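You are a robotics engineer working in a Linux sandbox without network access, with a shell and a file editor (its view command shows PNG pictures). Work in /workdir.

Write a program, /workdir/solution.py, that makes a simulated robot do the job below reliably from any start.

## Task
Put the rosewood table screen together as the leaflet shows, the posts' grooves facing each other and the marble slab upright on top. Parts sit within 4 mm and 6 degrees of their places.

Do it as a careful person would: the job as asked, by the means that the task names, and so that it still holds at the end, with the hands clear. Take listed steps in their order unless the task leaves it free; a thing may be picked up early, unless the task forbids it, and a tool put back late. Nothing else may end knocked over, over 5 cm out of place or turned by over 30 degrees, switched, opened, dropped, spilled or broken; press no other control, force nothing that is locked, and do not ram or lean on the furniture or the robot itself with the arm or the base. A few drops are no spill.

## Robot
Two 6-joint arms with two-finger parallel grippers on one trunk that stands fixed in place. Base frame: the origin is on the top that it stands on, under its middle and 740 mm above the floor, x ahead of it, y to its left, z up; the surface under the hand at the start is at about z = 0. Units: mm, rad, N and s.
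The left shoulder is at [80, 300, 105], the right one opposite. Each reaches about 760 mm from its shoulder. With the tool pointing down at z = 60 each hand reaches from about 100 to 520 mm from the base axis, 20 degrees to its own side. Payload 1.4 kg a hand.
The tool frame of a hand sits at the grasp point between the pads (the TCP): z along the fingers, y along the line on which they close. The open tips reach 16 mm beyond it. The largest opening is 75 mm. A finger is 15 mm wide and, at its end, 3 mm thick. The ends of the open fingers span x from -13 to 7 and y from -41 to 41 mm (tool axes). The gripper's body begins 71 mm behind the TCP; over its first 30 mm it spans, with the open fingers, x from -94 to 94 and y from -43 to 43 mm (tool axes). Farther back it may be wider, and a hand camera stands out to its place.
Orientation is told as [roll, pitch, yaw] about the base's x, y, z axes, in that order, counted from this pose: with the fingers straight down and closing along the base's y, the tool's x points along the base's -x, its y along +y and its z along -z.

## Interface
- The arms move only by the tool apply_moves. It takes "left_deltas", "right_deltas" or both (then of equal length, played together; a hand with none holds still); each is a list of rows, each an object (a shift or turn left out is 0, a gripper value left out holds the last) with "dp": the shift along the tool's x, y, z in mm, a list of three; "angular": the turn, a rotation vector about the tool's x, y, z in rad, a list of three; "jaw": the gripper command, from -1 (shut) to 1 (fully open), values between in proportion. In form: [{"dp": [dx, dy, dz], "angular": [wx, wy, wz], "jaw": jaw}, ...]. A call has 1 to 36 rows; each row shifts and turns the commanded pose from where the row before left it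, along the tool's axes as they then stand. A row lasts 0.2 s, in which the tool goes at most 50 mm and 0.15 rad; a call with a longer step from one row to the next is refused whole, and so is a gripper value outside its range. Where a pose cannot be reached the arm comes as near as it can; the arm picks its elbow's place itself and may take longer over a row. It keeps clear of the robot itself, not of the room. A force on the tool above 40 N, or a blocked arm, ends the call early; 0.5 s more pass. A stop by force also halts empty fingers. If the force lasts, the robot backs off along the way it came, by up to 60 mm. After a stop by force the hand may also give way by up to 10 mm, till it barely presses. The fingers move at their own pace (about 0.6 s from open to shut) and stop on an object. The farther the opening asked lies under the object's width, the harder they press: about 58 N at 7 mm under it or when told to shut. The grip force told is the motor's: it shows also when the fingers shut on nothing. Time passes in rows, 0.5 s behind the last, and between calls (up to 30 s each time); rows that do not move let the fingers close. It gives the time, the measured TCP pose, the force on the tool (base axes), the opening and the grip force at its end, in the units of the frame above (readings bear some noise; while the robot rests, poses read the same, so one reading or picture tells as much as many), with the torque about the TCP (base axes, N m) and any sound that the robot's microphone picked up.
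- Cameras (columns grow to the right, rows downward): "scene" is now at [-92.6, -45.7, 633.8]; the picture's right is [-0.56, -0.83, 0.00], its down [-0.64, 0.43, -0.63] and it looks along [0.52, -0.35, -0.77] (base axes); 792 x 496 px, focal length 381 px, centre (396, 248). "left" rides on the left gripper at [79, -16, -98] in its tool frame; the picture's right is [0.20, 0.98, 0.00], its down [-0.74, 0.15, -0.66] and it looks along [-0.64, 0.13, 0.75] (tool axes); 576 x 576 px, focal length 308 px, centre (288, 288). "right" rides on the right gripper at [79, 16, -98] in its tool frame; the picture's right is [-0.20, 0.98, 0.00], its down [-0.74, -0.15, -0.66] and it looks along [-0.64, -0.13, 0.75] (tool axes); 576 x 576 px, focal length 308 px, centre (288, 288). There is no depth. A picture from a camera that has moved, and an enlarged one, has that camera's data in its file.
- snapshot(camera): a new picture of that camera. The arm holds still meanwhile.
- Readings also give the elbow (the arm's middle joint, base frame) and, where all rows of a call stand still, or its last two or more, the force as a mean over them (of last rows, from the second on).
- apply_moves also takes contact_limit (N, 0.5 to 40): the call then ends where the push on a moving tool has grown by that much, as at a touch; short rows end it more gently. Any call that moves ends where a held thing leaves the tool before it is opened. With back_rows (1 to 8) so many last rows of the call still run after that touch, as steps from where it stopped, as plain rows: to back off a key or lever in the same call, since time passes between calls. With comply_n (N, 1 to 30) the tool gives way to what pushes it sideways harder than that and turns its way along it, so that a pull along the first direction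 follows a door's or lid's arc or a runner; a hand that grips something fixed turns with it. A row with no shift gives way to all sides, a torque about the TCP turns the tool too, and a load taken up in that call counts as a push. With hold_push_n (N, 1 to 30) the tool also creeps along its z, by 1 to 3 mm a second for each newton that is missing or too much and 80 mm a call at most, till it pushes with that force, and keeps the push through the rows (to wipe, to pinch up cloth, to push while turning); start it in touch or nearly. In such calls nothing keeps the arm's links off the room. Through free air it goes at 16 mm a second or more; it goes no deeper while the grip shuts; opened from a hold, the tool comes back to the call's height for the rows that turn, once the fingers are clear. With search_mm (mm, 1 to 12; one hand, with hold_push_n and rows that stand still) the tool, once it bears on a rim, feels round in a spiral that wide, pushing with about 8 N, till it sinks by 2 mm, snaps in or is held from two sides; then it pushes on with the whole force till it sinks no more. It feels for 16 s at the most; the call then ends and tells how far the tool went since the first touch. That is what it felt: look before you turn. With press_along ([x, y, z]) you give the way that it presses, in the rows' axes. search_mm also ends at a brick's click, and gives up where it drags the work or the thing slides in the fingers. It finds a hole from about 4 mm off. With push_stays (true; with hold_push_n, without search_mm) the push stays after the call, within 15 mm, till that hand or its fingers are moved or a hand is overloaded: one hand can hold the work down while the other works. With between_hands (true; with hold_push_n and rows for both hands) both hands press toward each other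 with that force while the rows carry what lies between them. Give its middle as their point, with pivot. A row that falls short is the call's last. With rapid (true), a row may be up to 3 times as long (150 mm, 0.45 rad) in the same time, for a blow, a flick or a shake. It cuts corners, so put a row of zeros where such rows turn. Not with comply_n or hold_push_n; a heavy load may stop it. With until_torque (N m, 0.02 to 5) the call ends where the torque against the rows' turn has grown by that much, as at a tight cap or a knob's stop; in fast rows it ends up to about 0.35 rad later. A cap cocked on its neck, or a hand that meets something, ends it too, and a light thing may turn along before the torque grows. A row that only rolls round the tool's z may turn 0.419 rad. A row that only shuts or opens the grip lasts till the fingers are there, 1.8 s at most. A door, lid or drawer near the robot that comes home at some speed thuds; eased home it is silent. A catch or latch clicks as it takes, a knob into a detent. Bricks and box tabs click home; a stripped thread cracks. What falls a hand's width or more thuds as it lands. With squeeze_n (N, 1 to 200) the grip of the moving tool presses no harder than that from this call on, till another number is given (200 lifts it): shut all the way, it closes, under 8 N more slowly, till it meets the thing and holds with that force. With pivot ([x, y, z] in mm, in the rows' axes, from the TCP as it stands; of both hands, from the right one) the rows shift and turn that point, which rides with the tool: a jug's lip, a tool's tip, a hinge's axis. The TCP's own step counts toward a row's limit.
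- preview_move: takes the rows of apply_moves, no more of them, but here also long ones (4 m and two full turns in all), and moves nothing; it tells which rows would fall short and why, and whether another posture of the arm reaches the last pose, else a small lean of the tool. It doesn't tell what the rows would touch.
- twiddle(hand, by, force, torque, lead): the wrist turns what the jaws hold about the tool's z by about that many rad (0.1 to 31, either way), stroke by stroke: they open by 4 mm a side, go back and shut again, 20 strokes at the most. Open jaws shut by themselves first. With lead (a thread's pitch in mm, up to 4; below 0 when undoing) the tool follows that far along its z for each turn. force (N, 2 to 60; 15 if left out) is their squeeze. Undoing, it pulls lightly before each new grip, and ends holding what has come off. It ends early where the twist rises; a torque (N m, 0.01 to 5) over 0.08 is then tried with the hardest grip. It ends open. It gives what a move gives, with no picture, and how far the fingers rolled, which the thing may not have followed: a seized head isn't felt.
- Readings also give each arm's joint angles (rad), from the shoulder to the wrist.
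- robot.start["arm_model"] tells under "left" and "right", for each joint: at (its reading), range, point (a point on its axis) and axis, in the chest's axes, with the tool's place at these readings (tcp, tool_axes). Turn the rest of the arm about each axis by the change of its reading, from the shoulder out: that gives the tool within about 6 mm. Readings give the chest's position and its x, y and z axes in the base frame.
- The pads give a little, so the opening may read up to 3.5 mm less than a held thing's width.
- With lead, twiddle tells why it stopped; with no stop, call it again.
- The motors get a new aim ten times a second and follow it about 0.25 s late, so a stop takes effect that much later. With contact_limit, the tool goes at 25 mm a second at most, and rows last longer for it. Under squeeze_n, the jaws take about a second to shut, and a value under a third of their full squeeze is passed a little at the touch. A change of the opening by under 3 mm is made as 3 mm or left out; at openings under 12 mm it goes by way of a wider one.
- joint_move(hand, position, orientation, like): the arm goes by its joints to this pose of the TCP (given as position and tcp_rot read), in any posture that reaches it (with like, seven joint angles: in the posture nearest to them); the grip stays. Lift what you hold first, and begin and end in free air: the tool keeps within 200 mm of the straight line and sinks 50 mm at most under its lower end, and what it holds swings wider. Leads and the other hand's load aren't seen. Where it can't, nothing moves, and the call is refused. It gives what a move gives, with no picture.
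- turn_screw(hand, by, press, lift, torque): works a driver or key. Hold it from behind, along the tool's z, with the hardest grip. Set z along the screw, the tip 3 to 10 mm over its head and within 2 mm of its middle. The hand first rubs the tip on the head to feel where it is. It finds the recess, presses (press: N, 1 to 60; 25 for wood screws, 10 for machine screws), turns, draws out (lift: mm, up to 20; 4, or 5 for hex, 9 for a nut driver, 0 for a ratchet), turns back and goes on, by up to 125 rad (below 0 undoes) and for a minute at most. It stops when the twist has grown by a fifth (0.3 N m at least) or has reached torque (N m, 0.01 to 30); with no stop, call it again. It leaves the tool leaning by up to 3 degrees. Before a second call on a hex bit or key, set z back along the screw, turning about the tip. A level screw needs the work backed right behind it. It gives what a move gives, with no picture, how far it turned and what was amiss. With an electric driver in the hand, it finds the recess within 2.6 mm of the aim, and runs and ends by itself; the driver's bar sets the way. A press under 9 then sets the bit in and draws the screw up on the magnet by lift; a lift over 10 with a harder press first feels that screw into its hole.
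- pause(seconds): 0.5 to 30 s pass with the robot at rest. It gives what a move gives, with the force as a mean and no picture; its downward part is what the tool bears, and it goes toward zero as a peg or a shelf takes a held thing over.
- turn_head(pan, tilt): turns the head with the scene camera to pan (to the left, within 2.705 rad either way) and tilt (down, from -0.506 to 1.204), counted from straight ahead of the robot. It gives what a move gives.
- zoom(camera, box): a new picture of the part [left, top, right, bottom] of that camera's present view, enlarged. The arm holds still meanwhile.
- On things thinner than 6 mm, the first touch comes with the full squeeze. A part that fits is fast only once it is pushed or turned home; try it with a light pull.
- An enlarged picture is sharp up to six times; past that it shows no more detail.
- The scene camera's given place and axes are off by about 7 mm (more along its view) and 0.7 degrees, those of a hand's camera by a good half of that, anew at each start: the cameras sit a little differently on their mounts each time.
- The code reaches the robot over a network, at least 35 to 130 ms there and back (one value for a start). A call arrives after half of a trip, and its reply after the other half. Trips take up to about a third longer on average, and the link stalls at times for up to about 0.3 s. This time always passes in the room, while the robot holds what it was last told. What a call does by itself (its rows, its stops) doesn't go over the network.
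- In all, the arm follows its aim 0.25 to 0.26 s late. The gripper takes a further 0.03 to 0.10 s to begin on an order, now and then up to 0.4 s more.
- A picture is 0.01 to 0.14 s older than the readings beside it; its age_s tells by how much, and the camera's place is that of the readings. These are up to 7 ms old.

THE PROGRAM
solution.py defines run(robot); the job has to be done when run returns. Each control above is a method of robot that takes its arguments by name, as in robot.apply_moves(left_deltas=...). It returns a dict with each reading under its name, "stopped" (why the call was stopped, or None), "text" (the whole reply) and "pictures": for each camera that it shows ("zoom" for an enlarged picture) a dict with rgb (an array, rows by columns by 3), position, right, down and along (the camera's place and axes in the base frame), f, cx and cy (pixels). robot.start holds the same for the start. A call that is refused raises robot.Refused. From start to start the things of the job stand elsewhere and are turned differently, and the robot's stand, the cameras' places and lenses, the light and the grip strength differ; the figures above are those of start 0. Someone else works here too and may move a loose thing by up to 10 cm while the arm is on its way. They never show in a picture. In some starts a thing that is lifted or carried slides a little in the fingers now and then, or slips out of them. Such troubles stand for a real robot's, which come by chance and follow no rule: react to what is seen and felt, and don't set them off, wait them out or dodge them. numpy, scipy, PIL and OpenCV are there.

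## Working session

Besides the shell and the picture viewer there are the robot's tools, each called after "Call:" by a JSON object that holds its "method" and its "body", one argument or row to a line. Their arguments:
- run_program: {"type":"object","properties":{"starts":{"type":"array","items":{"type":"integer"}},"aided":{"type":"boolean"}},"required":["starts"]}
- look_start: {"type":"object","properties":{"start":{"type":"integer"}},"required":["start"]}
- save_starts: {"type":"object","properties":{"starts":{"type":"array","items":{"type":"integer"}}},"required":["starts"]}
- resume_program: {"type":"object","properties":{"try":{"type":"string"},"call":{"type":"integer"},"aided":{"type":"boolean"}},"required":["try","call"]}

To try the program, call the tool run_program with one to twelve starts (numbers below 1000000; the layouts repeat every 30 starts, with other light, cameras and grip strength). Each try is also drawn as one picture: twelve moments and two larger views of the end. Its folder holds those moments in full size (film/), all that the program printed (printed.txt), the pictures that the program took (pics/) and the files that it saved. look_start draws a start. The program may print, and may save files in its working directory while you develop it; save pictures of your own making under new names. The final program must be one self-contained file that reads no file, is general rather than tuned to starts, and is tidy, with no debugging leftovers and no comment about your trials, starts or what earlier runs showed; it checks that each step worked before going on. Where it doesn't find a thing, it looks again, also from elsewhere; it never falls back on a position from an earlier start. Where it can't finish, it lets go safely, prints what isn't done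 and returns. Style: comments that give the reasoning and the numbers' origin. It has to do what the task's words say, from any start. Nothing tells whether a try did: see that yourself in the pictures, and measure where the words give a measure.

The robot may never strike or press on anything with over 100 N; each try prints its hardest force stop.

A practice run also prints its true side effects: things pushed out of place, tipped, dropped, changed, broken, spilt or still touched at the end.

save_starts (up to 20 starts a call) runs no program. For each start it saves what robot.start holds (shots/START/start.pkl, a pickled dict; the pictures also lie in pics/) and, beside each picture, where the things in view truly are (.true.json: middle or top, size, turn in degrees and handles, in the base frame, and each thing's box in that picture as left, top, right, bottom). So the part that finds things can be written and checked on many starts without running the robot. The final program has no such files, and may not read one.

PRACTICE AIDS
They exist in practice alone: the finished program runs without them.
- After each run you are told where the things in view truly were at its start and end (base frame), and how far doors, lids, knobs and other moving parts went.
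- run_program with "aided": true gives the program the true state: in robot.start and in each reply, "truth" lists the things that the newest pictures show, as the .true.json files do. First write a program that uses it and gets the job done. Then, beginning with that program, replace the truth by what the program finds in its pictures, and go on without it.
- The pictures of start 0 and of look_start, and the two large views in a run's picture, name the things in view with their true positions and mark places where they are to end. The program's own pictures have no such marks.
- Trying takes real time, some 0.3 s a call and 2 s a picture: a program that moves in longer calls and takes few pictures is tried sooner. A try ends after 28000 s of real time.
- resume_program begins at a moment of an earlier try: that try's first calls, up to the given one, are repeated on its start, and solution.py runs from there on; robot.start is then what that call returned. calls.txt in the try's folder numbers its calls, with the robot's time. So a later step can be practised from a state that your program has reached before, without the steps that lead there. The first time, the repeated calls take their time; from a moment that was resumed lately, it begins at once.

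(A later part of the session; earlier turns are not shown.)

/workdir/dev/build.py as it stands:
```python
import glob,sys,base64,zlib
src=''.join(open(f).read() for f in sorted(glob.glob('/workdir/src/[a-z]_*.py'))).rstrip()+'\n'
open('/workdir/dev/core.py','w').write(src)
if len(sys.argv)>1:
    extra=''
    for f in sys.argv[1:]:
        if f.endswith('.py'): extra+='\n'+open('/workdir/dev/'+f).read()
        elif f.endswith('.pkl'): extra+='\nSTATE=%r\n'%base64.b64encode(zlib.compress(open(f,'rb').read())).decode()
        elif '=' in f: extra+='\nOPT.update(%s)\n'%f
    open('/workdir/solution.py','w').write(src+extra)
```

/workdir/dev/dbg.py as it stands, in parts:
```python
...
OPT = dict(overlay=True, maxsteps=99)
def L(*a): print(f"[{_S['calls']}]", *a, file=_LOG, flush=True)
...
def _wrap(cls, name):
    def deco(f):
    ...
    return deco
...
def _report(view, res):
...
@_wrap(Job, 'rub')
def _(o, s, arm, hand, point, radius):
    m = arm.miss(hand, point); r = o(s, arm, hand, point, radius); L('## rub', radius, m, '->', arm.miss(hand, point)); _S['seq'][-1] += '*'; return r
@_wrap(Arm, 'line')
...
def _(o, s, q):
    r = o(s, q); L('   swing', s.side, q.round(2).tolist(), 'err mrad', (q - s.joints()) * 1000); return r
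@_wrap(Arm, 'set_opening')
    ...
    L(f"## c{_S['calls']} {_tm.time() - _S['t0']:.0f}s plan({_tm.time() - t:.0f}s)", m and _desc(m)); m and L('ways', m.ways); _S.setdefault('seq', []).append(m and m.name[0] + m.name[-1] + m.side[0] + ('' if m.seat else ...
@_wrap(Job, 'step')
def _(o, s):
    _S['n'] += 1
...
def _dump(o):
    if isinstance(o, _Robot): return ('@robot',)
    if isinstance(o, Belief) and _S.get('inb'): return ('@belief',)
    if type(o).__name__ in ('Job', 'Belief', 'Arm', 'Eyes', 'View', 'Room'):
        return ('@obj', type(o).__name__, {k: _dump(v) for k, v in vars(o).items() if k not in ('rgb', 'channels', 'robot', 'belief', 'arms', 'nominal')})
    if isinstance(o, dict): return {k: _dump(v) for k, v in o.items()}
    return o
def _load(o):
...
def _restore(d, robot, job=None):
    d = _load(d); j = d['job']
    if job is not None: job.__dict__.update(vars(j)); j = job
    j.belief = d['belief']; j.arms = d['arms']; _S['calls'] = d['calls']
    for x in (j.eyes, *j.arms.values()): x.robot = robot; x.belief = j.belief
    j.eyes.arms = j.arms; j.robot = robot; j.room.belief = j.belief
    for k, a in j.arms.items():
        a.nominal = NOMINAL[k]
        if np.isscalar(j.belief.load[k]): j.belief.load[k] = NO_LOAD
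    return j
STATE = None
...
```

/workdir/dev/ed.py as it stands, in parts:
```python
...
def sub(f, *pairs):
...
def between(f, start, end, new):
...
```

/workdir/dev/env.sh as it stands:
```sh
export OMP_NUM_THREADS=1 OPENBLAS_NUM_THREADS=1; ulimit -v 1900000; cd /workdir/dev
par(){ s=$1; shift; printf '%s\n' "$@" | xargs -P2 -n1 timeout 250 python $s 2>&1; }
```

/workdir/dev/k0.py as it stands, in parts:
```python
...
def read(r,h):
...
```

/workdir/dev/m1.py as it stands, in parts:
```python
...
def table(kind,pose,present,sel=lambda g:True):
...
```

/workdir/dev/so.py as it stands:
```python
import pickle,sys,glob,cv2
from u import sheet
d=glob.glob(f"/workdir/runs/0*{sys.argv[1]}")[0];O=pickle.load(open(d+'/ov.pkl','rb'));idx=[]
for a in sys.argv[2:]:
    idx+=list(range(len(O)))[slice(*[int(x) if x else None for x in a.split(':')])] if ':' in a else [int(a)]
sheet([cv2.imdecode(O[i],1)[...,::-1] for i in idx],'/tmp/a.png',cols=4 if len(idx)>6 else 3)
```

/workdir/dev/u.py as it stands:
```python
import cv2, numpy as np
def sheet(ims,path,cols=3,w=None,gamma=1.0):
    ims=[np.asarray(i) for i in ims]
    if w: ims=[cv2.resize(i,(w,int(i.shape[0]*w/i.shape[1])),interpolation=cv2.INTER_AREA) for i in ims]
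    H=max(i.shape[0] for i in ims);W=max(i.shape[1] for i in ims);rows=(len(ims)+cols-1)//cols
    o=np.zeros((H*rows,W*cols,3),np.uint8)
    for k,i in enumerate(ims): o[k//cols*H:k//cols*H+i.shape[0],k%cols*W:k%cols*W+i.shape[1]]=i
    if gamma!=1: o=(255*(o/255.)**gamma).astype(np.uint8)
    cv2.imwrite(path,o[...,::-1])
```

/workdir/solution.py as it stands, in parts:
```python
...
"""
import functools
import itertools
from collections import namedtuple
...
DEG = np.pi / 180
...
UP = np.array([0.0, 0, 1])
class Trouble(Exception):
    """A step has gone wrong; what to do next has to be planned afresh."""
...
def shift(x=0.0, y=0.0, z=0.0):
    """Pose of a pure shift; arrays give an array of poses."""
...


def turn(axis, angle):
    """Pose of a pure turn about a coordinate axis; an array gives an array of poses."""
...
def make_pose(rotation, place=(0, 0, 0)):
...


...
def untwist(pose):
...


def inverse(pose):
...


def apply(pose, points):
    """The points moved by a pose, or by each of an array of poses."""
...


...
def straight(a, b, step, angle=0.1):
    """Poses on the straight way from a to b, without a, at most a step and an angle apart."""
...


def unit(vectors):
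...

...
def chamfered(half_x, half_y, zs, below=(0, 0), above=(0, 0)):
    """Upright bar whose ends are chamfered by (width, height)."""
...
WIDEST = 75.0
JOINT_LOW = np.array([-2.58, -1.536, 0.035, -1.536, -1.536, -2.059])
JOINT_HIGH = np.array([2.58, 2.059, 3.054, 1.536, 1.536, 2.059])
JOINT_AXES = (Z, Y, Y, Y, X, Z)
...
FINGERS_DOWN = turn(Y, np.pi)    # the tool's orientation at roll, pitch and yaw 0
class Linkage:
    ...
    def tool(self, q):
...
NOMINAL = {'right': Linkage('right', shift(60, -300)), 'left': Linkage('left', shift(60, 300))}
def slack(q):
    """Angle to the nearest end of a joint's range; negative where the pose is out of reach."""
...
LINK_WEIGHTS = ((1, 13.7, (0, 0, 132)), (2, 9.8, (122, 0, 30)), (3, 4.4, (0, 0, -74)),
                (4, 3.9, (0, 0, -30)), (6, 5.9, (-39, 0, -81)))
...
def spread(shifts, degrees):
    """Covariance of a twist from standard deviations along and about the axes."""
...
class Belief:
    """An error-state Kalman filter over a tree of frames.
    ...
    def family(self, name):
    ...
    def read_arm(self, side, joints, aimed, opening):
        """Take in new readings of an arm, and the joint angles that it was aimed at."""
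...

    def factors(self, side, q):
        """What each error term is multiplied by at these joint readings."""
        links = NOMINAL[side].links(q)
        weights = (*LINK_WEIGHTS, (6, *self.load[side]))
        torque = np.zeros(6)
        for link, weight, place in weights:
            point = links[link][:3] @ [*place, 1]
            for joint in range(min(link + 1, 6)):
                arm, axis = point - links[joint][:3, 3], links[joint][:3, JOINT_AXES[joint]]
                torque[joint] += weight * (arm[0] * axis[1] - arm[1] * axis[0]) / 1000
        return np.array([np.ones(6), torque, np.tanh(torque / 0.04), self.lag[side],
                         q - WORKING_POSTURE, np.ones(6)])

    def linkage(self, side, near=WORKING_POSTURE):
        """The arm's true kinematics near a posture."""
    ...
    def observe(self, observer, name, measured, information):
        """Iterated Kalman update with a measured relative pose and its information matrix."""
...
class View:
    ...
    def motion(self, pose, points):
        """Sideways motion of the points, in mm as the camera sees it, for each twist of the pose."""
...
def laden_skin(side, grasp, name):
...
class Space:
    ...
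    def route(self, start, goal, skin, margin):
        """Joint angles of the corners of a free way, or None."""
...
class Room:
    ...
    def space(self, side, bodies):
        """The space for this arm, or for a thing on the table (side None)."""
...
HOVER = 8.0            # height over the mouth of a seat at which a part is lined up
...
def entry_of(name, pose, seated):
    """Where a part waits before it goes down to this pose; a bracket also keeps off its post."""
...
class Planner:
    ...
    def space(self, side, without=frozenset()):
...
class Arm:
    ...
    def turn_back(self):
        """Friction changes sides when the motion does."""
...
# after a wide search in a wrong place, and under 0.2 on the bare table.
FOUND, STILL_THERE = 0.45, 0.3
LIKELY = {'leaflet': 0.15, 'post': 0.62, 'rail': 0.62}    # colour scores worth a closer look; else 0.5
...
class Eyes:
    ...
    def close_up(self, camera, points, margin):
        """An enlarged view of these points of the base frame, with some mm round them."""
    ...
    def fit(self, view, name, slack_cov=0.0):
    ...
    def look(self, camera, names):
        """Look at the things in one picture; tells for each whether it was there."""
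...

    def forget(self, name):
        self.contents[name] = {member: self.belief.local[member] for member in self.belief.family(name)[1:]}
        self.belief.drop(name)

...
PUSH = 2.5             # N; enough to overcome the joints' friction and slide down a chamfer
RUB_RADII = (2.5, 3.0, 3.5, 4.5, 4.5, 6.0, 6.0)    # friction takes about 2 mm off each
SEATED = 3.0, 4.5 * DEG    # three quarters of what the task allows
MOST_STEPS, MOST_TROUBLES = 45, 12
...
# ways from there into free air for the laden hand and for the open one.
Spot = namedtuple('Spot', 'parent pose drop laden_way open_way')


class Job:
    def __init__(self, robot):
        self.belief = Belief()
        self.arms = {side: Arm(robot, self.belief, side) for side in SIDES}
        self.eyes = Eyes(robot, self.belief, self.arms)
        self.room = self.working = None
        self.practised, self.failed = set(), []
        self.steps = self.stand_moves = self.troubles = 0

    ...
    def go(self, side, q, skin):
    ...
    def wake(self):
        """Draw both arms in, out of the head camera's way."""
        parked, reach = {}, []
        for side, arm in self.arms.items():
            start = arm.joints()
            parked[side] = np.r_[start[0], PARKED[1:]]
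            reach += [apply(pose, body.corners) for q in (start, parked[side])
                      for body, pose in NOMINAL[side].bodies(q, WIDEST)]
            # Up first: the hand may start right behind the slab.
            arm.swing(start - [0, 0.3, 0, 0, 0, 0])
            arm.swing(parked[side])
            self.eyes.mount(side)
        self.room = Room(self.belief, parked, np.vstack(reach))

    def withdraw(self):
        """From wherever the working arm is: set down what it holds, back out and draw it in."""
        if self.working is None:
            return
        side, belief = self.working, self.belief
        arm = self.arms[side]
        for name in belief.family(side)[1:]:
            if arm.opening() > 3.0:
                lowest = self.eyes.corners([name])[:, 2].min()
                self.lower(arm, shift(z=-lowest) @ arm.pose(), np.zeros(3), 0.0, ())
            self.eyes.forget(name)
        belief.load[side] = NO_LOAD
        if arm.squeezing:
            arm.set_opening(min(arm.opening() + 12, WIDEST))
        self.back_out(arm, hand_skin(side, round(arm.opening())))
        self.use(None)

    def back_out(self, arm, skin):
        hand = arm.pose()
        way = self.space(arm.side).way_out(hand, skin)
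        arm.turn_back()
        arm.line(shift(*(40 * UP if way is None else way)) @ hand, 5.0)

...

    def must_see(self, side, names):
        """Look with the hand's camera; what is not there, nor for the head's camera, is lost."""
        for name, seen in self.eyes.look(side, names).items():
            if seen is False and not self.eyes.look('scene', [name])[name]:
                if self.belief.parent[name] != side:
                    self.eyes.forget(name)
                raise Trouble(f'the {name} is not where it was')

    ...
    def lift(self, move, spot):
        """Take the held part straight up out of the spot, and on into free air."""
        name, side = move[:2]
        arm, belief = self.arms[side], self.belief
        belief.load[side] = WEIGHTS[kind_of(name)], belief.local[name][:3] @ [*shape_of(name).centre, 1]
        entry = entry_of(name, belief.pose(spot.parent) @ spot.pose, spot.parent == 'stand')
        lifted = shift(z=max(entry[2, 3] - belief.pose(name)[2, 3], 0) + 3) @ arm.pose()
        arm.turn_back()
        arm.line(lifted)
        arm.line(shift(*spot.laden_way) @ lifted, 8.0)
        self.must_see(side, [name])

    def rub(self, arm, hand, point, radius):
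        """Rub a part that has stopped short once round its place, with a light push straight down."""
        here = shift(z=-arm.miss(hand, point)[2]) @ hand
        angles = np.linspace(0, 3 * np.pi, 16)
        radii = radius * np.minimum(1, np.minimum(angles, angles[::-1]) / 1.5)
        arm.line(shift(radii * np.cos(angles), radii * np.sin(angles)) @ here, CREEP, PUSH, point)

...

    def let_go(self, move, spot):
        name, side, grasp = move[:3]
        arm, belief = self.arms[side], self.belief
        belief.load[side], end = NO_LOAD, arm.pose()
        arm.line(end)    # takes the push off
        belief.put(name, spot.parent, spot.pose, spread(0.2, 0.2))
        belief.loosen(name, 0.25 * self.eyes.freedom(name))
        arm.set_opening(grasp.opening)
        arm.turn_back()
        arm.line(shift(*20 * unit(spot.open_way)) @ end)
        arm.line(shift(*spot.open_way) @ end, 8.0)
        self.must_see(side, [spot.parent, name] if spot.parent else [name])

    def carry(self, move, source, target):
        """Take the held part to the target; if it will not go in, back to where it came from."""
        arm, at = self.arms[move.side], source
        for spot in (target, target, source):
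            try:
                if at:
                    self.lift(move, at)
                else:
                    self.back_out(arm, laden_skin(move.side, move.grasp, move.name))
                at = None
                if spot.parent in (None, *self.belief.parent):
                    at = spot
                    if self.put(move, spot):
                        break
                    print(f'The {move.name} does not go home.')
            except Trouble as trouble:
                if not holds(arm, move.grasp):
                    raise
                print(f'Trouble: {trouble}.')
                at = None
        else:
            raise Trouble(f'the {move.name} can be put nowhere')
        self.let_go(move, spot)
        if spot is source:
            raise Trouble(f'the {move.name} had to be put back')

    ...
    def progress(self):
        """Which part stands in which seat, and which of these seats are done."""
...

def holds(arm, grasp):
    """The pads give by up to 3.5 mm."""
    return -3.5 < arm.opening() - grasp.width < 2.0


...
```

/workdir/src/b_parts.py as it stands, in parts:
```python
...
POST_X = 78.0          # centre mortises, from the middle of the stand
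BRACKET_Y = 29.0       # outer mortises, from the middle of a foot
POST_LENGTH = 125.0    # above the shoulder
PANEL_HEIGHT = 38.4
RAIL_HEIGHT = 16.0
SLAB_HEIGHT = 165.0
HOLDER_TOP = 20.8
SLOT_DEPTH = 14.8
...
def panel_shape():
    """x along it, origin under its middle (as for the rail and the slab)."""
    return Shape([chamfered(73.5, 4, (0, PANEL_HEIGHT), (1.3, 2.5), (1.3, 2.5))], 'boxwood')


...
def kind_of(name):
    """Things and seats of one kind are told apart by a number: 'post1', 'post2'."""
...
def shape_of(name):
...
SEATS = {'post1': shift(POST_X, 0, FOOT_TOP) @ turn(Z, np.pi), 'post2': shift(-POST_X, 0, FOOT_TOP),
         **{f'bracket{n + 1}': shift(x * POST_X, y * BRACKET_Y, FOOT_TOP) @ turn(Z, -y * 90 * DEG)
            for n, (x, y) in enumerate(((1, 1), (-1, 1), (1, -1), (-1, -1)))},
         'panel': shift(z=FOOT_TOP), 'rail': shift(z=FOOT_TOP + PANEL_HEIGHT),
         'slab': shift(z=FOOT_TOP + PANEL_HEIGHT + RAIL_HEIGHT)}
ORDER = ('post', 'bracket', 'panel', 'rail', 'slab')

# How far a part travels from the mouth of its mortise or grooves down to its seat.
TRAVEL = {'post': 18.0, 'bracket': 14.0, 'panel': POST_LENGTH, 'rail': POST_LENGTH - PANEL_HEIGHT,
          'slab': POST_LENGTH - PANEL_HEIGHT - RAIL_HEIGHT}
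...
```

```bash
cd /workdir/dev; . ./env.sh; cat ed.py; cp -r ../src src_bak2; cat > ../src/h_arm.py <<'EOF'
# ---------------------------------------------------------------------------------------------
# Moving an arm
# ---------------------------------------------------------------------------------------------

MOST_ROWS = 36
CREEP = 3.0            # mm a row; at this even pace the joints' friction stays the same
RUN_UP = 12.0          # mm of such motion after which the friction has settled
# N mm per rad, from pressing on the table.  The wrist is little more than a hinge.
STIFFNESS = np.array([80e3, 80e3, 80e3, 8e3, 8e3, 8e3])
# rad by which friction holds each joint short of its aim, and more for each N m that it bears;
# from moving the joints to and fro.
FRICTION = np.array([4, 3, 4, 5, 5, 5]) / 1000
FRICTION_PER_TORQUE = np.array([0, 1.2, 0.3, 0, 0, 0]) / 1000


class Arm:
    """Goals are true poses of the tool.  The aim sent to the motors differs from the goal by the
    believed error of the readings, and by a lead that makes up for friction and sag."""

    def __init__(self, robot, belief, side):
        self.robot, self.belief, self.side, self.nominal = robot, belief, side, NOMINAL[side]
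        self.mirror = np.array([-1, 1, 1, 1, -1, -1]) if side == 'left' else np.ones(6)
        self.squeezing = False
        self.restart(robot.start)
        # At the start the fingertips are within some millimetres of where they are read.
        belief.observe(None, side, self.aim, np.diag([1, 1, 1, 0, 0, 0]) / 4.0 ** 2)

    def reading(self, reply):
        rotation = Rotation.from_euler('xyz', reply[f'{self.side}_tcp_rot']).as_matrix()
        return make_pose(rotation, reply[f'{self.side}_position']) @ FINGERS_DOWN

    def restart(self, reply):
        """At the start and after a stop the robot aims at where the arm is."""
        self.aim = self.reading(reply)
        self.note(reply)
        self.goal, self.heading, self.lead = self.joints(), np.zeros(6), np.zeros(6)

    def note(self, reply):
        """Take in a reply.  Joint and tool readings bear separate noise, so both are used."""
        told = np.array(reply[f'{self.side}_joint angles'])
        told = self.mirror * np.r_[told[[0, 1, 3, 4]], np.pi / 2 - told[5], -told[6]]
        solved = self.nominal.joints(self.reading(reply))
        self.note_joints(told if np.isnan(solved).any() else (told + solved) / 2,
                         reply[f'{self.side}_gripper_width'])

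    def note_joints(self, joints, opening):
        self.belief.read_arm(self.side, joints, self.nominal.joints(self.aim), opening)

    def pose(self):
        return self.belief.pose(self.side)

    def joints(self):
        return self.belief.joints[self.side]

    def opening(self):
        return self.belief.opening[self.side]

    def check(self, reply):
        if reply['stopped']:
            self.restart(reply)
            raise Trouble(f"the {self.side} arm was {reply['stopped']}")
        self.note(reply)

    def play(self, rows):
        self.check(self.robot.apply_moves(**{f'{self.side}_deltas': rows}))

    def anchor(self):
        """Rows only add to the robot's own aim, which is not told; a joint move sets it outright."""
        q = self.goal * self.mirror
        with contextlib.suppress(self.robot.Refused):
            self.check(self.robot.joint_move(
                hand=self.side, position=self.aim[:3, 3].tolist(),
                orientation=Rotation.from_matrix((self.aim @ FINGERS_DOWN)[:3, :3]).as_euler('xyz').tolist(),
                like=[q[0], q[1], 0.0, q[2], q[3], np.pi / 2 - q[4], -q[5]]))

    def set_opening(self, opening):
        self.squeezing = opening == 0
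        self.play([{'jaw': 2 * opening / WIDEST - 1}])

    def bracing(self, q, newtons, point):
        """The lead with which this point of the tool pushes straight up, without moving."""
        links = self.nominal.links(q)
        point = links[-1][:3] @ [*point, 1]
        return newtons / STIFFNESS * [np.cross(link[:3, axis], point - link[:3, 3])[2]
                                      for link, axis in zip(links, JOINT_AXES)]

    def follow(self, way, push=0.0, point=(0, 0, 0)):
        """Lead the joints through these readings, one to a row, and push a point of the tool down."""
        aims = [self.aim]
        for q in way:
            # Friction changes sides as soon as a joint turns back.
            self.heading, self.goal = np.clip(self.heading + (q - self.goal) / 0.002, -1, 1), q
            friction = FRICTION + FRICTION_PER_TORQUE * np.abs(self.belief.torques(self.side, q))
            q = (q + self.lead + friction * self.heading
                 + self.bracing(q, *self.belief.load[self.side]) - self.bracing(q, push, point))
            aim = self.nominal.tool(np.clip(q, JOINT_LOW + 0.005, JOINT_HIGH - 0.005))
            aims.extend(straight(aims[-1], aim, 45.0, 0.145))
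        motions = [untwist(inverse(a) @ b).tolist() for a, b in zip(aims, aims[1:])]
        for first in range(0, len(motions), MOST_ROWS):
            self.aim = aims[:first + MOST_ROWS + 1][-1]
            self.play([{'dp': motion[:3], 'angular': motion[3:]} for motion in motions[first:first + MOST_ROWS]])

    def joints_for(self, goal):
        """What the joints will read when the tool is truly at the goal."""
        q = self.joints()
        for _ in range(2):
            q = self.belief.linkage(self.side, q).joints(goal)
            if slack(q) < -0.02:
                raise Trouble(f'a pose is out of reach of the {self.side} arm')
        return q

    def line(self, goals, step=CREEP, push=0.0, point=(0, 0, 0)):
        """Go straight to one goal or through several, at this many mm a row, pushing a point down."""
        corners = [self.goal, *map(self.joints_for, np.reshape(goals, (-1, 4, 4)))]
        way = []
        for a, b in zip(corners, corners[1:]):
            poses = straight(self.nominal.tool(a), self.nominal.tool(b), step, step / 100)
            way += [*self.nominal.joints(poses[:-1]), b]
        self.follow([q for q in way if np.isfinite(q).all()], push, point)

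    def swing(self, corners):
        """Go through these joint readings, all joints evenly; only for free air."""
        self.lead = np.zeros(6)
        for corner in corners:
            self.follow(self.nominal.between(self.goal, corner, 30))
        self.anchor()

    def travel(self, space, q, skin, margins):
        """Go round the obstacles to these joint angles, keeping the widest margin that allows it."""
        for margin in margins:
            corners = space.route(self.joints(), q, skin, margin)
            if corners:
                self.swing(corners)
                return True
        return False

    def miss(self, goal, point=(0, 0, 0)):
        """From where this point of the tool is, to where it should be."""
        return (goal - self.pose())[:3] @ [*point, 1]

    def learn(self, goal, share=1.0):
        """Add a share of what the joints fall short of the goal to the lead."""
        self.lead = np.clip(self.lead + share * (self.joints_for(goal) - self.joints()), -0.06, 0.06)

    def settle(self, goal, back, tolerance, point=(0, 0, 0)):
        """Come to the goal from the direction `back`, until the point is true across that direction.

        Friction is known only roughly.  Arriving just as the arm will go on makes what is left of
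        it repeat, so that the lead can take it out.  Every move also scatters by up to 1 mm, so
        later rounds count for less.
        """
        for share in (1.0, 0.7, 0.5, 0.5):
            self.line([shift(*RUN_UP * unit(back)) @ goal, goal])
            miss = self.miss(goal, point)
            close = np.linalg.norm(np.cross(miss, unit(back))) < tolerance and np.linalg.norm(miss) < 2 * tolerance
            self.learn(goal, 0.5 if close else share)
            if close:
                return


EOF
python - <<'EOF'
from ed import *
sub('a_geometry','import functools\n','import contextlib\nimport functools\n')
sub('d_belief','''    def factors(self, side, q):
        """What each error term is multiplied by at these joint readings."""
        links = NOMINAL[side].links(q)
        weights = (*LINK_WEIGHTS, (6, *self.load[side]))
        torque = np.zeros(6)
        for link, weight, place in weights:
''','''    def torques(self, side, q):
        """N m with which the weights turn each joint at these readings."""
        links, torque = NOMINAL[side].links(q), np.zeros(6)
        for link, weight, place in (*LINK_WEIGHTS, (6, *self.load[side])):
''','''/ 1000
        return np.array([np.ones(6), torque''','''/ 1000
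        return torque

    def factors(self, side, q):
        """What each error term is multiplied by at these joint readings."""
        torque = self.torques(side, q)
        return np.array([np.ones(6), torque''')
sub('b_parts',"ORDER = ('post', 'bracket', 'panel', 'rail', 'slab')\n","BARS = ('panel', 'rail', 'slab')    # these slide down the posts' grooves\nORDER = ('post', 'bracket', *BARS)\n",
 "POST_LENGTH = 125.0    # above the shoulder\n","POST_LENGTH = 125.0    # above the shoulder\nTENON_X = 73.5         # ends of panel, rail and slab, from their middle\nGROOVE_X = 74.0        # floors of the grooves, from the middle of the stand\n")
import re
s=open('../src/b_parts.py').read().replace('chamfered(73.5,','chamfered(TENON_X,');open('../src/b_parts.py','w').write(s)
sub('i_eyes','FOUND, STILL_THERE = 0.45, 0.3','FOUND, STILL_THERE = 0.45, 0.27',
'''    def forget(self, name):''','''    def has_risen(self, name):
        """Whether a thing that should lie on the table has been pulled up."""
        for camera in ('scene',):
            view = self.close_up(camera, self.corners([name]), 40)
            down, up = self.fit(view, name), self.fit(view, name, spread([1.5, 1.5, 15], np.array([3, 3, 1])))
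            rise = up and (self.belief.pose(view.camera) @ up.pose)[2, 3]
            return bool(down and up) and rise > 7 and up.support > down.support + 0.06

    def forget(self, name):''')
sub('i_eyes','''        for camera in ('scene',):
            view = self.close_up(camera, self.corners([name]), 40)
            down, up = self.fit(view, name), self.fit(view, name, spread([1.5, 1.5, 15], np.array([3, 3, 1])))
            rise = up and (self.belief.pose(view.camera) @ up.pose)[2, 3]
            return bool(down and up) and rise > 7 and up.support > down.support + 0.06
''','''        view = self.close_up('scene', self.corners([name]), 40)
        down, up = self.fit(view, name), self.fit(view, name, spread([1.5, 1.5, 15], np.array([3, 3, 1])))
        return bool(down and up and up.support > down.support + 0.06
                    and (self.belief.pose(view.camera) @ up.pose)[2, 3] > 7)
''')
sub('j_job','''RUB_RADII = (2.5, 3.0, 3.5, 4.5, 4.5, 6.0, 6.0)    # friction takes about 2 mm off each
''','''RUB_RADII = (1.6, 2.2, 3.0, 3.0, 4.0, 5.0)
# A bar has under 1 mm of play lengthwise, so it goes in one end first: slanted, and moved aside
# so that the shoulder is clear of the post while the tenon is still over the groove.
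SLANT, ASIDE = 3.5 * DEG, 2.2
LEAN = spread([0.15, 0.15, 0.05], np.array([0.7, 0.7, 1.2]))    # of a post in its mortise
''',
'''Spot = namedtuple('Spot', 'parent pose drop laden_way open_way')
''','''Spot = namedtuple('Spot', 'parent pose drop laden_way open_way')
# A stretch of the way down: poses of the hand, the leading point in the tool frame, and how far
# that point may be left above its goal.
Stage = namedtuple('Stage', 'way point allowed')
''',
'''            arm.swing(start - [0, 0.3, 0, 0, 0, 0])
            arm.swing(parked[side])
''','''            arm.swing([start - [0, 0.3, 0, 0, 0, 0], parked[side]])
''',
'''                self.lower(arm, shift(z=-lowest) @ arm.pose(), np.zeros(3), 0.0, ())
''','''                self.lower(arm, descent(shift(z=-lowest) @ arm.pose(), np.zeros(3), lowest))
''',
'''        arm.turn_back()
        arm.line(shift(*(40''','''        arm.line(shift(*(40''',
'''    def must_see(self, side, names):
        """Look with the hand's camera; what is not there, nor for the head's camera, is lost."""
        for name, seen in self.eyes.look(side, names).items():
            if seen is False and not''','''    def must_see(self, side, names, extras=()):
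        """Look with the hand's camera; what is not there, nor for the head's camera, is lost."""
        for name, seen in self.eyes.look(side, [*extras, *names]).items():
            if seen is False and name in names and not''',
'''        lifted = shift(z=max(entry[2, 3] - belief.pose(name)[2, 3], 0) + 3) @ arm.pose()
        arm.turn_back()
        arm.line(lifted)
''','''        start = arm.pose()
        lifted = shift(z=max(entry[2, 3] - belief.pose(name)[2, 3], 0) + 3) @ start
        arm.line([start, lifted])
        if spot.parent == 'stand' and self.eyes.has_risen('stand'):
            arm.line(start)
            self.let_go(move, spot)
            raise Trouble(f'the {name} sticks in the stand')
''',
'''        arm.turn_back()
        arm.line(shift(*20 *''','''        arm.line(shift(*20 *''',
'''            except Trouble as trouble:
                self.troubles += 1''','''            except (Trouble, self.robot.Refused) as trouble:
                self.troubles += 1''',
'''        self.belief = Belief()
''','''        self.robot, self.belief = robot, Belief()
''')
between('j_job','    def rub(self','    def let_go(','''    def rub(self, arm, hand, point, reach):
        """Rub a part that has stopped short round its place, with a light push straight down.

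        The rows of `reach` are the half axes of the ellipse.
        """
        here = shift(z=-arm.miss(hand, point)[2]) @ hand
        angles = np.linspace(0, 3 * np.pi, 16)
        ellipse = np.c_[np.cos(angles), np.sin(angles)] @ reach
        arm.line(shift(*ellipse.T * np.minimum(1, np.minimum(angles, angles[::-1]) / 1.5)) @ here, CREEP, PUSH, point)

    def lower(self, arm, stages, rubs=()):
        """Creep down through the stages, rubbing where the part stops short; tells whether it got through."""
        rubs = list(rubs)
        for way, point, allowed in stages:
            arm.line(way)
            while -arm.miss(way[-1], point)[2] > allowed:
                if not rubs:
                    return False
                self.rub(arm, way[-1], point, rubs.pop(0))
        return True

    def way_down(self, name, spot):
        """The hand's pose over a spot, the stages from there, and the rubs that may help, as now believed."""
        belief, kind = self.belief, kind_of(name)
        goal, held = belief.pose(spot.parent) @ spot.pose, belief.local[name]
        hand = goal @ inverse(held)
        mouth = {None: 0.0, 'holder': SLOT_DEPTH, 'stand': TRAVEL.get(kind)}[spot.parent]
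        foot = apply(inverse(hand), np.r_[goal[:2, 3], apply(goal, shape_of(name).corners)[:, 2].min()][None])[0]
        if spot.parent != 'stand' or kind not in BARS:
            stages = [Stage([shift(z=mouth - 5.5) @ hand], foot, 3.0)] if spot.parent else []
            rubs = [radius * np.eye(2) for radius in RUB_RADII if spot.parent]
            return shift(z=mouth + HOVER) @ hand, stages + descent(hand, foot, mouth - 5.5), rubs
        # The posts may lean a little, so the bar is lined up with the mouths of their grooves.
        ends = np.array([(inverse(goal) @ belief.pose(post) @ [POST_X - GROOVE_X, 0, POST_LENGTH, 1])[:2]
                         for post in self.posts()])
        along = ends[0] - ends[1]
        mouths = goal @ shift(*ends.mean(0), mouth) @ turn(Z, np.arctan(along[1] / along[0]))
        near = np.sign(inverse(held)[0, 0])    # the end on the camera's side goes first
        aside, rise = near * (ASIDE + max(GROOVE_X - abs(along[0]) / 2, 0)), TENON_X * SLANT
        over, first, across, second = (mouths @ shift(x, 0, z) @ turn(Y, near * SLANT) @ inverse(held) for x, z in (
            (-aside, rise + HOVER), (-aside, rise - 5), (aside, rise - 5), (aside, -rise - 5)))
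        tips = apply(held, np.outer([near, -near], [TENON_X, 0, 0]))
        stages = [Stage([first], tips[0], 2.8), Stage([across, second], tips[1], 2.8),
                  Stage([mouths @ shift(z=-18) @ inverse(held)], foot, 5.0)]
        # Only across the bar, and wider than usual, as the posts go along for the first 2 mm.
        rubs = [np.outer([0, radius + 1.5], goal[:2, 1]) for radius in RUB_RADII]
        return over, stages + descent(shift(z=spot.drop) @ hand, foot, mouth - 18 - spot.drop), rubs

    def posts(self):
        return [name for name in self.belief.family('stand') if kind_of(name) == 'post']

    def put(self, move, spot):
        """Carry the held part to a spot and let it down; tells whether it went home."""
        name, side, grasp = move[:3]
        arm, belief = self.arms[side], self.belief
        names = [name, spot.parent] if spot.parent else [name]
        posts = self.posts() if spot.parent == 'stand' and kind_of(name) in BARS else []
        if posts:
            # Whatever has touched the posts may have tipped or righted them.
            for seat, post in self.progress()[0].items():
                if post in posts:
                    belief.put(post, 'stand', SEATS[seat], LEAN)
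            self.eyes.look('scene', [*posts, 'stand'])

        def entry():
            pose = entry_of(name, belief.pose(spot.parent) @ spot.pose, spot.parent == 'stand')
            return pose @ inverse(belief.local[name])

        def line_up():
            over, stages, _ = self.way_down(name, spot)
            arm.settle(over, UP, 1.0 if spot.parent else 2.0, stages[0].point)

        self.go(side, arm.joints_for(shift(*spot.laden_way) @ entry()), laden_skin(side, grasp, name))
        self.must_see(side, names, posts)
        arm.line(shift(z=6) @ entry(), 8.0)
        if spot.parent:
            self.must_see(side, names, posts)
            line_up()
            # The hand's camera judges distance along its view poorly; the head's looks across it.
            self.eyes.look('scene', names)
        self.must_see(side, names, posts)
        line_up()
        return self.lower(arm, *self.way_down(name, spot)[1:])

''')
sub('j_job','''def holds(arm, grasp):''','''def descent(hand, point, height):
    """Stages from this height down to a pose of the hand, and a little beyond.

    The arm is so soft that an aim even a whole stage below a touch presses with under 10 N.
    """
    heights = np.linspace(height, -2.5, int(max(height + 2.5, 0) / 15) + 2)[1:]
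    return [Stage([shift(z=z) @ hand], point, 5.0) for z in heights]


def holds(arm, grasp):''')
sub('./dbg.py','''def _(o, s, arm, hand, point, radius):
    m = arm.miss(hand, point); r = o(s, arm, hand, point, radius); L('## rub', radius,''','''def _(o, s, arm, hand, point, radius):
    m = arm.miss(hand, point); r = o(s, arm, hand, point, radius); L('## rub', np.abs(radius).max().round(1),''',
'''    r = o(s, q); L('   swing', s.side, q.round(2)''','''    r = o(s, q); q = q[-1]; L('   swing', s.side, q.round(2)''',
"    if isinstance(o, dict): return {k: _dump(v) for k, v in o.items()}\n    return o","    if isinstance(o, dict): return {k: _dump(v) if k != 'failed' else [] for k, v in o.items()}\n    return o",
"        a.nominal = NOMINAL[k]\n","        a.nominal = NOMINAL[k]\n        if not hasattr(a, 'goal'): a.goal = a.nominal.joints(a.aim); a.heading = np.zeros(6); a.lead = np.zeros(6)\n",
"@_wrap(Job, 'step')\n","""@_wrap(Job, 'take_stock')
def _(o, s):
    if s.troubles > OPT.get('maxtroubles', 4): raise SystemError('max troubles')
    L('## take stock'); return o(s)
@_wrap(Job, 'way_down')
def _(o, s, name, spot):
    r = o(s, name, spot)
    if spot.parent == 'stand' and kind_of(name) in BARS: L('   tops', *[(s.belief.local[p] @ [4, 0, 125, 1])[:2] for p in s.posts()])
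    return r
@_wrap(Eyes, 'has_risen')
def _(o, s, name):
    _S.pop('fits', None); r = o(s, name); _report(_S['view'], f'risen{r}'); return r
@_wrap(Job, 'step')
""")
EOF
python build.py dbg.py ../runs/019_start8/state_375.pkl && python -c "import ast;ast.parse(open('/workdir/solution.py').read())"; grep -n "turn_back\|aim_for\|\.send(" ../src/*.py
```

```text
def path(f): return f if '/' in f else '/workdir/src/' + f + ('' if f.endswith('.py') else '.py')
def sub(f, *pairs):
    p = path(f); s = open(p).read()
    for a, b in zip(pairs[::2], pairs[1::2]):
        if s.count(a) != 1: print('!!! NOT APPLIED', f, s.count(a), a[:90]); continue
        s = s.replace(a, b)
    open(p, 'w').write(s)
def between(f, start, end, new):
    p = path(f); s = open(p).read(); a = s.index(start); b = s.index(end, a) if end else len(s)
    open(p, 'w').write(s[:a] + new + s[b:])
```

Call:
{"method": "resume_program", "body": {
  "try": "019_start8",
  "call": 375
}}

```text
start 8: the program ran to its end; ended at 762 s after 95 calls; force stops 0; side effects: none; picture: runs/021_start8/film.png
truly, at the start (base frame, mm): screen stand middle [273.0, -202.0, 14.0], turned 74.0 degrees; grooved post middle [174.0, -445.0, 9.0], turned 62.0 degrees; grooved post middle [390.0, -440.0, 9.0], turned 94.0 degrees; carved bracket middle [306.0, 103.0, 46.0], turned -178.0 degrees; carved bracket middle [307.0, 63.0, 46.0], turned -178.0 degrees; carved bracket middle [308.0, 23.0, 46.0], turned -178.0 degrees; carved bracket middle [309.0, -17.0, 46.0], turned -178.0 degrees; carved panel middle [355.0, 44.0, 25.0], turned -88.0 degrees; cross rail middle [116.0, -108.0, 8.0], turned -68.0 degrees; marble slab middle [401.0, 46.0, 89.0], turned -88.0 degrees; small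 block middle [378.0, 275.0, 11.0], turned 10.0 degrees; large cap block middle [413.0, 360.0, 18.0], turned -82.0 degrees; leaflet middle [532.0, -305.0, 133.0], turned -89.0 degrees; small block middle [388.0, 210.0, 11.0], turned -76.0 degrees; small block middle [306.0, 307.0, 11.0], turned -87.0 degrees; small block middle [306.0, 239.0, 11.0], turned -99.0 degrees
truly, at the end (base frame, mm): screen stand middle [306.0, -220.0, 14.0], turned -15.0 degrees; grooved post middle [230.0, -199.0, 82.0], turned -15.0 degrees; grooved post middle [381.0, -240.0, 82.0], turned 165.0 degrees; carved bracket middle [389.0, -212.0, 53.0], turned 75.0 degrees; carved bracket middle [223.0, -227.0, 53.0], turned -105.0 degrees; carved bracket middle [238.0, -171.0, 53.0], turned 75.0 degrees; carved bracket middle [373.0, -268.0, 53.0], turned -105.0 degrees; cross rail middle [305.0, -219.0, 74.0], turned 165.0 degrees; marble slab middle [306.0, -219.0, 164.0], turned 165.0 degrees; small block middle [306.0, 307.0, 11.0], turned -87.0 degrees; small block middle [238.0, 307.0, 11.0], turned 5.0 degrees; small block middle [306.0, 239.0, 11.0], turned -99.0 degrees; small block middle [306.0, 375.0, 11.0], turned -6.0 degrees; small block middle [238.0, 239.0, 11.0], turned -102.0 degrees; small block middle [378.0, 275.0, 11.0], turned 10.0 degrees; small block middle [238.0, 375.0, 11.0], turned -83.0 degrees
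c462 Trouble: no way is found to go on.
c464 Trouble: no way is found to go on.
c466 Trouble: no way is found to go on.
c468 Trouble: no way is found to go on.
c470 Trouble: no way is found to go on.
EXC SystemError('max troubles')
rlr sbr None None None None None
end calls 470 pics 29 real 601s sim 751s
```

```bash
cd /workdir/dev; . ./env.sh; ./lg 21_start8 375 464 "fit.* (rail|slab) True" | cut -c1-110
```

```text
[375] ## c375 456s plan(0s) rail:r -> rail tilt 30 drop 0
[376] jaw 34 -> 34.0
[382] line to [116.5 -118.5 42.9] miss [1. -0.8 -1.2] F [-1.5 0. 1.7] w 34.0
[384] line to [116.5 -118.5 32.9] miss [0.6 -0.5 -0.1] F [0.2 -0.2 0.4] w 34.0
[384] settled [0.6 -0.5 -0.1] rot [0.1 0.1 0.5] F [0.2 -0.2 0.4]
[385] line to [116.5 -118.5 20.9] miss [0.8 -1. -0.8] F [0.3 -0.5 1.7] w 34.0
[386] jaw 0.0 -> 16.9
[387] line to [115.6 -117.7 46.5] miss [0.9 0.8 0.5] F [1.2 0.3 -2.4] w 16.9
[388] line to [115.6 -117.7 54.5] miss [0. 0.7 0.6] F [-0.8 0.6 -2.8] w 16.9
[390] fit 3 c390 s post1 True 0.64/0.65 sh0.35 f 1158 [-0.1 -0. 0. -0. -0.3 -0.1]
[390] fit 4 c390 s stand None 0.35/0.39 sh0.12 f 1158 [0.4 0.8 -0. 0. -0. 0.1]
[394] fit 5 c394 r post1 True 0.63/0.79 sh0.25 f 456 [0.2 1.1 -0.2 -0.2 -0. -1.6]
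[394] fit 6 c394 r post2 True 0.78/0.80 sh0.30 f 456 [0.1 0.3 -0.2 -0. 0.3 -0.2]
[394] fit 8 c394 r stand True 0.44/0.45 sh0.29 f 456 [0.2 0.3 0.7 0. -0.2 0.1]
[395] line to [287.7 -216.1 187.6] miss [-0. -0.2 -0.4] F [1.6 1.8 1. ] w 16.9
[396] fit 9 c396 r post1 True 0.79/0.80 sh0.23 f 411 [0. 0.1 -0. 0. -0. -0.3]
[396] fit 10 c396 r post2 True 0.72/0.77 sh0.35 f 411 [0.3 0.1 -0. 0.1 0.1 -0. ]
[396] fit 12 c396 r stand True 0.46/0.46 sh0.28 f 411 [-0. 0.2 0.3 0. -0. 0. ]
[396] tops [74.8 -1. ] [-73.5 0. ]
[397] line to [289. -216.8 185.2] miss [0.4 -0.3 -1.2] F [1.3 -0.1 1.9] w 16.9
[397] settled [0.3 -0.3 -1.1] rot [0. 0.1 -0.1] F [1.3 -0.1 1.9]
[398] fit 13 c398 s stand True 0.52/0.52 sh0.36 f 1074 [0.9 0.5 0.1 0. 0. -0. ]
[399] fit 14 c399 r post1 True 0.78/0.81 sh0.23 f 390 [-0.1 -0.5 0.1 -0. -0. -0.1]
[399] fit 15 c399 r post2 True 0.76/0.78 sh0.30 f 390 [-1.1 -0.3 -0.6 -0. 0.1 0.1]
[399] fit 17 c399 r stand True 0.49/0.49 sh0.28 f 390 [-0. 0.1 0.3 -0. -0.1 0.1]
[399] tops [74.5 -0.9] [-73.6 0.1]
[400] line to [289.6 -216.3 185.3] miss [0.5 -0.8 0.1] F [0.7 0.5 0.7] w 16.9
[400] settled [0.5 -0.7 0.1] rot [0.1 -0. 0.2] F [0.7 0.5 0.7]
[400] tops [74.5 -0.9] [-73.6 0.1]
[401] line to [289.6 -216.3 172.3] miss [0.1 -0.4 0.2] F [0.7 0. 0.7] w 16.9
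[402] line to [285.3 -215.2 163.3] miss [-0.3 0.2 0.9] F [1.9 -0.8 1.3] w 16.9
[403] line to [288.7 -216.1 155.7] miss [-0.1 0.5 2.5] F [-0.8 -0.5 -0.6] w 16.9
[404] line to [288.4 -215.7 141.5] miss [-1.2 1. -0.4] F [1.1 1. 1. ] w 16.9
[405] line to [288.4 -215.7 127.2] miss [-0.6 0.5 0.1] F [1.4 0.4 0.9] w 16.9
[406] line to [288.4 -215.7 113. ] miss [-0.9 0.2 -0.7] F [0.9 0.1 0.4] w 16.9
[407] line to [288.4 -215.7 98.8] miss [-0.7 0.5 -0.7] F [-0.6 0.5 0.7] w 16.9
[408] line to [288.4 -215.7 84.6] miss [-0.5 0.5 -1.3] F [-0.5 0.1 3.3] w 16.9
[409] line to [288.9 -216.2 85.8] miss [-0.1 0.3 0. ] F [-2.4 -0.3 0. ] w 16.9
[410] jaw 34 -> 34.0
[411] line to [288.9 -216.2 105.8] miss [0.4 0.6 0.9] F [1.6 0.4 0. ] w 34.0
[412] line to [288.9 -216.2 125.8] miss [0.9 1.4 2.9] F [0.7 -0.3 -2.5] w 34.0
[413] fit 18 c413 r stand True 0.44/0.44 sh0.33 f 363 [1. -1.3 -0.1 -0.2 -0.1 0.1]
[413] ## c413 510s plan(0s) slab:r -> slab tilt 58 drop 0
[414] jaw 30 -> 30.0
[418] fit 20 c418 r holder True 0.62/0.68 sh0.14 f 308 [1.3 0.2 0.4 0.1 -0.2 -0. ]
[419] line to [399.2 39.4 181.6] miss [0.5 -0.2 -0.4] F [3. 1.8 0.4] w 30.0
[420] fit 22 c420 r holder True 0.51/0.70 sh0.16 f 308 [1.4 -1.2 0.7 0. -0.1 -0.1]
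[421] line to [400.2 37.9 171.7] miss [-0.3 0.9 -1.7] F [3.3 1.7 0.8] w 30.0
[421] settled [-0.3 0.9 -1.7] rot [-0.2 -0.1 -0.4] F [3.3 1.7 0.8]
[422] line to [400.2 37.9 159.7] miss [-0.2 0.4 0.7] F [2.7 1.6 1.5] w 30.0
[423] jaw 0.0 -> 13.7
[424] line to [400. 37.4 185.1] miss [-1.5 -1.3 1.8] F [-1.6 -0.2 -4.5] w 13.7
[425] line to [400. 37.4 201.1] miss [-1.6 -1.3 2.7] F [-5.9 -2.2 -5.7] w 13.7
[427] fit 25 c427 s post1 True 0.60/0.60 sh0.57 f 1153 [-0. 0.1 -0. -0.2 -0. -0.4]
[427] fit 26 c427 s post2 True 0.64/0.67 sh0.76 f 1153 [-0.1 0.2 -0. -0.1 -1.2 -0.3]
[427] fit 27 c427 s stand True 0.48/0.48 sh0.59 f 1153 [-0.1 0. 0.1 0. 0. -0.1]
[432] line to [296.4 -218. 319.2] miss [-0.9 -0.4 -2. ] F [0.4 0.5 -0.6] w 13.7
[433] tops [74.2 -0.5] [-76.7 0.3]
[434] line to [288.3 -215.7 317. ] miss [-0.1 -0.7 -1. ] F [0. 0.5 -0.3] w 13.7
[435] line to [288.3 -215.7 317. ] miss [-0.2 -0. -0.8] F [-0.7 1.1 -0.5] w 13.7
[436] line to [288.3 -215.7 317. ] miss [-1. 0.7 0. ] F [0.1 1.5 -0.4] w 13.7
[437] line to [288.3 -215.7 317. ] miss [-1. 1.8 -1.5] F [-0.7 1.2 -1.1] w 13.7
[437] settled [-1.3 1.6 -1.4] rot [-0.5 0.1 -0.2] F [-0.7 1.2 -1.1]
[440] fit 31 c440 s stand True 0.57/0.57 sh0.40 f 786 [-0.6 -0.5 0. 0. -0. -0. ]
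[441] tops [74.2 -0.5] [-76.7 0.3]
[442] line to [287.5 -216.3 316.6] miss [0.6 -0.7 0.5] F [-0.2 2. -0.3] w 13.7
[443] line to [287.5 -216.3 316.6] miss [0.7 0.1 -0.4] F [-0.3 1.2 -0.9] w 13.7
[444] line to [287.5 -216.3 316.6] miss [0.2 -1.3 1.9] F [1.2 1.1 0.2] w 13.7
[445] line to [287.5 -216.3 316.6] miss [0.2 -0.5 -0.2] F [1.3 1.3 -0.8] w 13.7
[445] settled [0.5 -1. -0.4] rot [0.1 -0.2 -0.1] F [1.3 1.3 -0.8]
[445] tops [74.2 -0.5] [-76.7 0.3]
[446] line to [287.5 -216.3 303.6] miss [-0. -0.2 0.2] F [-0.4 0.5 -0.8] w 13.7
[447] line to [283.2 -215.2 294.6] miss [-0.8 0.1 -1.6] F [1.3 1. 0.5] w 13.7
[448] line to [294.3 -218.2 286.7] miss [-0.7 0.1 0.1] F [-1. 0.4 -3.7] w 13.7
[449] line to [295.5 -218.6 273. ] miss [-1.1 1.5 -0.2] F [-1. 2.1 -2.5] w 13.7
[450] line to [295.5 -218.6 259.2] miss [-1.4 1.3 -0.8] F [0.6 2.2 -0.9] w 13.7
[451] line to [295.5 -218.6 245.4] miss [-1.1 0.2 -1.2] F [1.3 0.7 -1. ] w 13.7
[452] line to [295.5 -218.6 231.6] miss [-0.9 1.2 -3.5] F [-0.5 0.6 -0.7] w 13.7
[453] line to [296.4 -219.8 235.1] miss [0.4 -0.7 0. ] F [0.1 -1.4 -2.6] w 13.7
[454] jaw 30 -> 29.7
[455] line to [296.4 -219.8 255.1] miss [0.3 0.9 2.9] F [-0.3 -0.6 -2. ] w 29.7
[456] line to [296.4 -219.8 283.1] miss [0. 1.2 3.4] F [-1.3 -0.8 -2.9] w 29.7
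[457] fit 33 c457 r stand None 0.43/0.49 sh0.05 f 308 [-0.1 -0.7 -0.7 -0.1 0.1 -0.3]
[458] line to [296.7 -220.8 287.7] miss [-0.9 1.1 2.4] F [-1.3 -0.3 -3. ] w 29.7
[460] ## take stock
[461] fit 35 c461 s holder True 0.77/0.77 sh1.00 f 1618 [-1.2 0.4 -0.3 -0. 0. 0.2]
[462] fit 36 c462 s stand True 0.53/0.53 sh0.52 f 1000 [-0.2 0.1 0.3 0. 0. 0.1]
[462] fit 37 c462 s bracket2 True 0.55/0.58 sh0.83 f 1000 [-0.2 0. 0.1 0. 0.4 -0.1]
[462] fit 38 c462 s bracket3 True 0.63/0.68 sh0.47 f 1000 [-0.2 0.1 -0.2 -0.1 -0.2 0.1]
[462] fit 39 c462 s bracket4 True 0.61/0.61 sh0.77 f 1000 [-0.2 -0.1 0.6 0.3 -0. 0.1]
[462] fit 41 c462 s post1 True 0.60/0.62 sh0.23 f 1000 [0. 0. -0.1 -0. 0.1 0.2]
[462] fit 43 c462 s post2 True 0.70/0.71 sh0.75 f 1000 [0. -0. 0.3 0.1 0.3 -0. ]
[462] ## c462 583s plan(1s) None
[462] ## c462 Trouble: no way is found to go on.
[462] ## take stock
[463] fit 44 c463 s holder True 0.75/0.77 sh1.00 f 1618 [0. 0. -0.2 -0. 0. 0. ]
[464] fit 45 c464 s stand True 0.63/0.63 sh0.51 f 985 [-0. 0. 0. 0. 0. -0.]
[464] fit 46 c464 s bracket2 True 0.57/0.60 sh0.84 f 985 [0. 0. 0.1 0. 0.1 -0. ]
[464] fit 47 c464 s bracket3 True 0.66/0.71 sh0.47 f 985 [-0.1 0. -0.2 -0.1 -0.1 0.1]
[464] fit 48 c464 s bracket4 True 0.61/0.63 sh0.79 f 985 [-0. -0.1 0.3 0.2 -0.1 0.2]
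[464] fit 50 c464 s post1 True 0.59/0.61 sh0.23 f 985 [0. 0. -0.1 0. 0. 0. ]
[464] fit 52 c464 s post2 True 0.70/0.71 sh0.75 f 985 [0. -0. 0. 0. 0. -0.]
[464] ## c464 587s plan(1s) None
[464] ## c464 Trouble: no way is found to go on.
[464] ## take stock
```

```bash
cd /workdir/dev; . ./env.sh; grep -E "^\[(413|462)\]   at " ../runs/021_start8/log.txt | sed -E 's/ +/ /g'| grep -v -E "leaflet|holder"; grep -E "^\[(413|457|462)\]   fit.*(rail|slab|panel)" ../runs/021_start8/log.txt;  python so.py 21_start8 34 36 42 44
```

```text
[413] at bracket1 [ 369.7 -268.2 52.3] rel [ 78. -29.1 27.7 0.6 -0.3 90.3]
[413] at bracket2 [ 234.3 -171.2 52.3] rel [-78.1 29.1 28. -0.7 -0.4 -90. ]
[413] at bracket3 [ 219.4 -227.3 52.6] rel [-77.9 -29. 28.2 0.5 0.1 90. ]
[413] at bracket4 [ 384.8 -212.4 52.1] rel [ 78. 29. 27.6 0. 0. -90. ]
[413] at panel [ 302. -219.6 46.6] rel [-0. 0.1 27.3 -0.1 0. 0.3]
[413] at slab [399.2 45.1 88.3] rel [46.4 0. 6. 0. 0. 90. ]
[413] at stand [ 302. -219.8 13.9] rel [ 302. -219.8 0.1 -0.1 -0. -15.2]
[413] at post1 [ 377.2 -240.9 81.2] rel [ 78. -0.5 27.6 0.4 -0.4 178.5]
[413] at rail [ 301.8 -220.4 73.1] rel [-0. -0.8 65. -0.6 0.2 -0.2]
[413] at post2 [ 226.9 -199.3 80.8] rel [-78. -0. 27.3 -0. 0.2 -0.2]
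[462] at bracket1 [ 369.1 -269.2 52.3] rel [ 78. -29.1 27.7 0.6 -0.3 90.3]
[462] at bracket2 [ 233.8 -172. 52.3] rel [-78.1 29.2 28. -0.5 -0.1 -90. ]
[462] at bracket3 [ 218.7 -228.3 52.5] rel [-77.9 -29.2 28.1 0.6 -0.1 90.1]
[462] at bracket4 [ 384.3 -213.2 52.5] rel [ 78. 29.2 28. 0.1 -0.2 -90. ]
[462] at panel [ 301.5 -220.5 46.6] rel [-0. 0.1 27.3 -0.1 0. 0.3]
[462] at slab [ 301.4 -220.4 164. ] rel [ 0.1 0.1 81.4 -0. -0.1 -0.2]
[462] at stand [ 301.5 -220.7 13.9] rel [ 301.5 -220.7 0.1 -0.1 -0.1 -15.2]
[462] at post1 [ 376.7 -241.4 81.2] rel [ 78. -0. 27.5 0.2 -0.4 179.9]
[462] at rail [ 301.3 -221. 69.7] rel [-0.1 -0.4 61.6 -0.3 0.2 -0.3]
[462] at post2 [ 225.3 -199.8 81.4] rel [-78. 0. 27.9 -0. -1. -0.3]
[413]   fit 19 c413 r rail True 0.66/0.74 sh0.31 f 363 [-0.  -0.9 -1.  -1.7  0.2 -0.3]
[457]   fit 34 c457 r slab True 0.54/0.60 sh0.26 f 308 [-0.2 -1.1 -1.  -0.2 -0.1 -0.6]
[462]   fit 40 c462 s slab True 0.72/0.74 sh0.61 f 1000 [0.2 0.2 0.  0.  0.1 0.3]
[462]   fit 42 c462 s rail True 0.50/0.93 sh0.34 f 1000 [-0.1  0.4 -4.1  0.6  0.1 -0.1]
```

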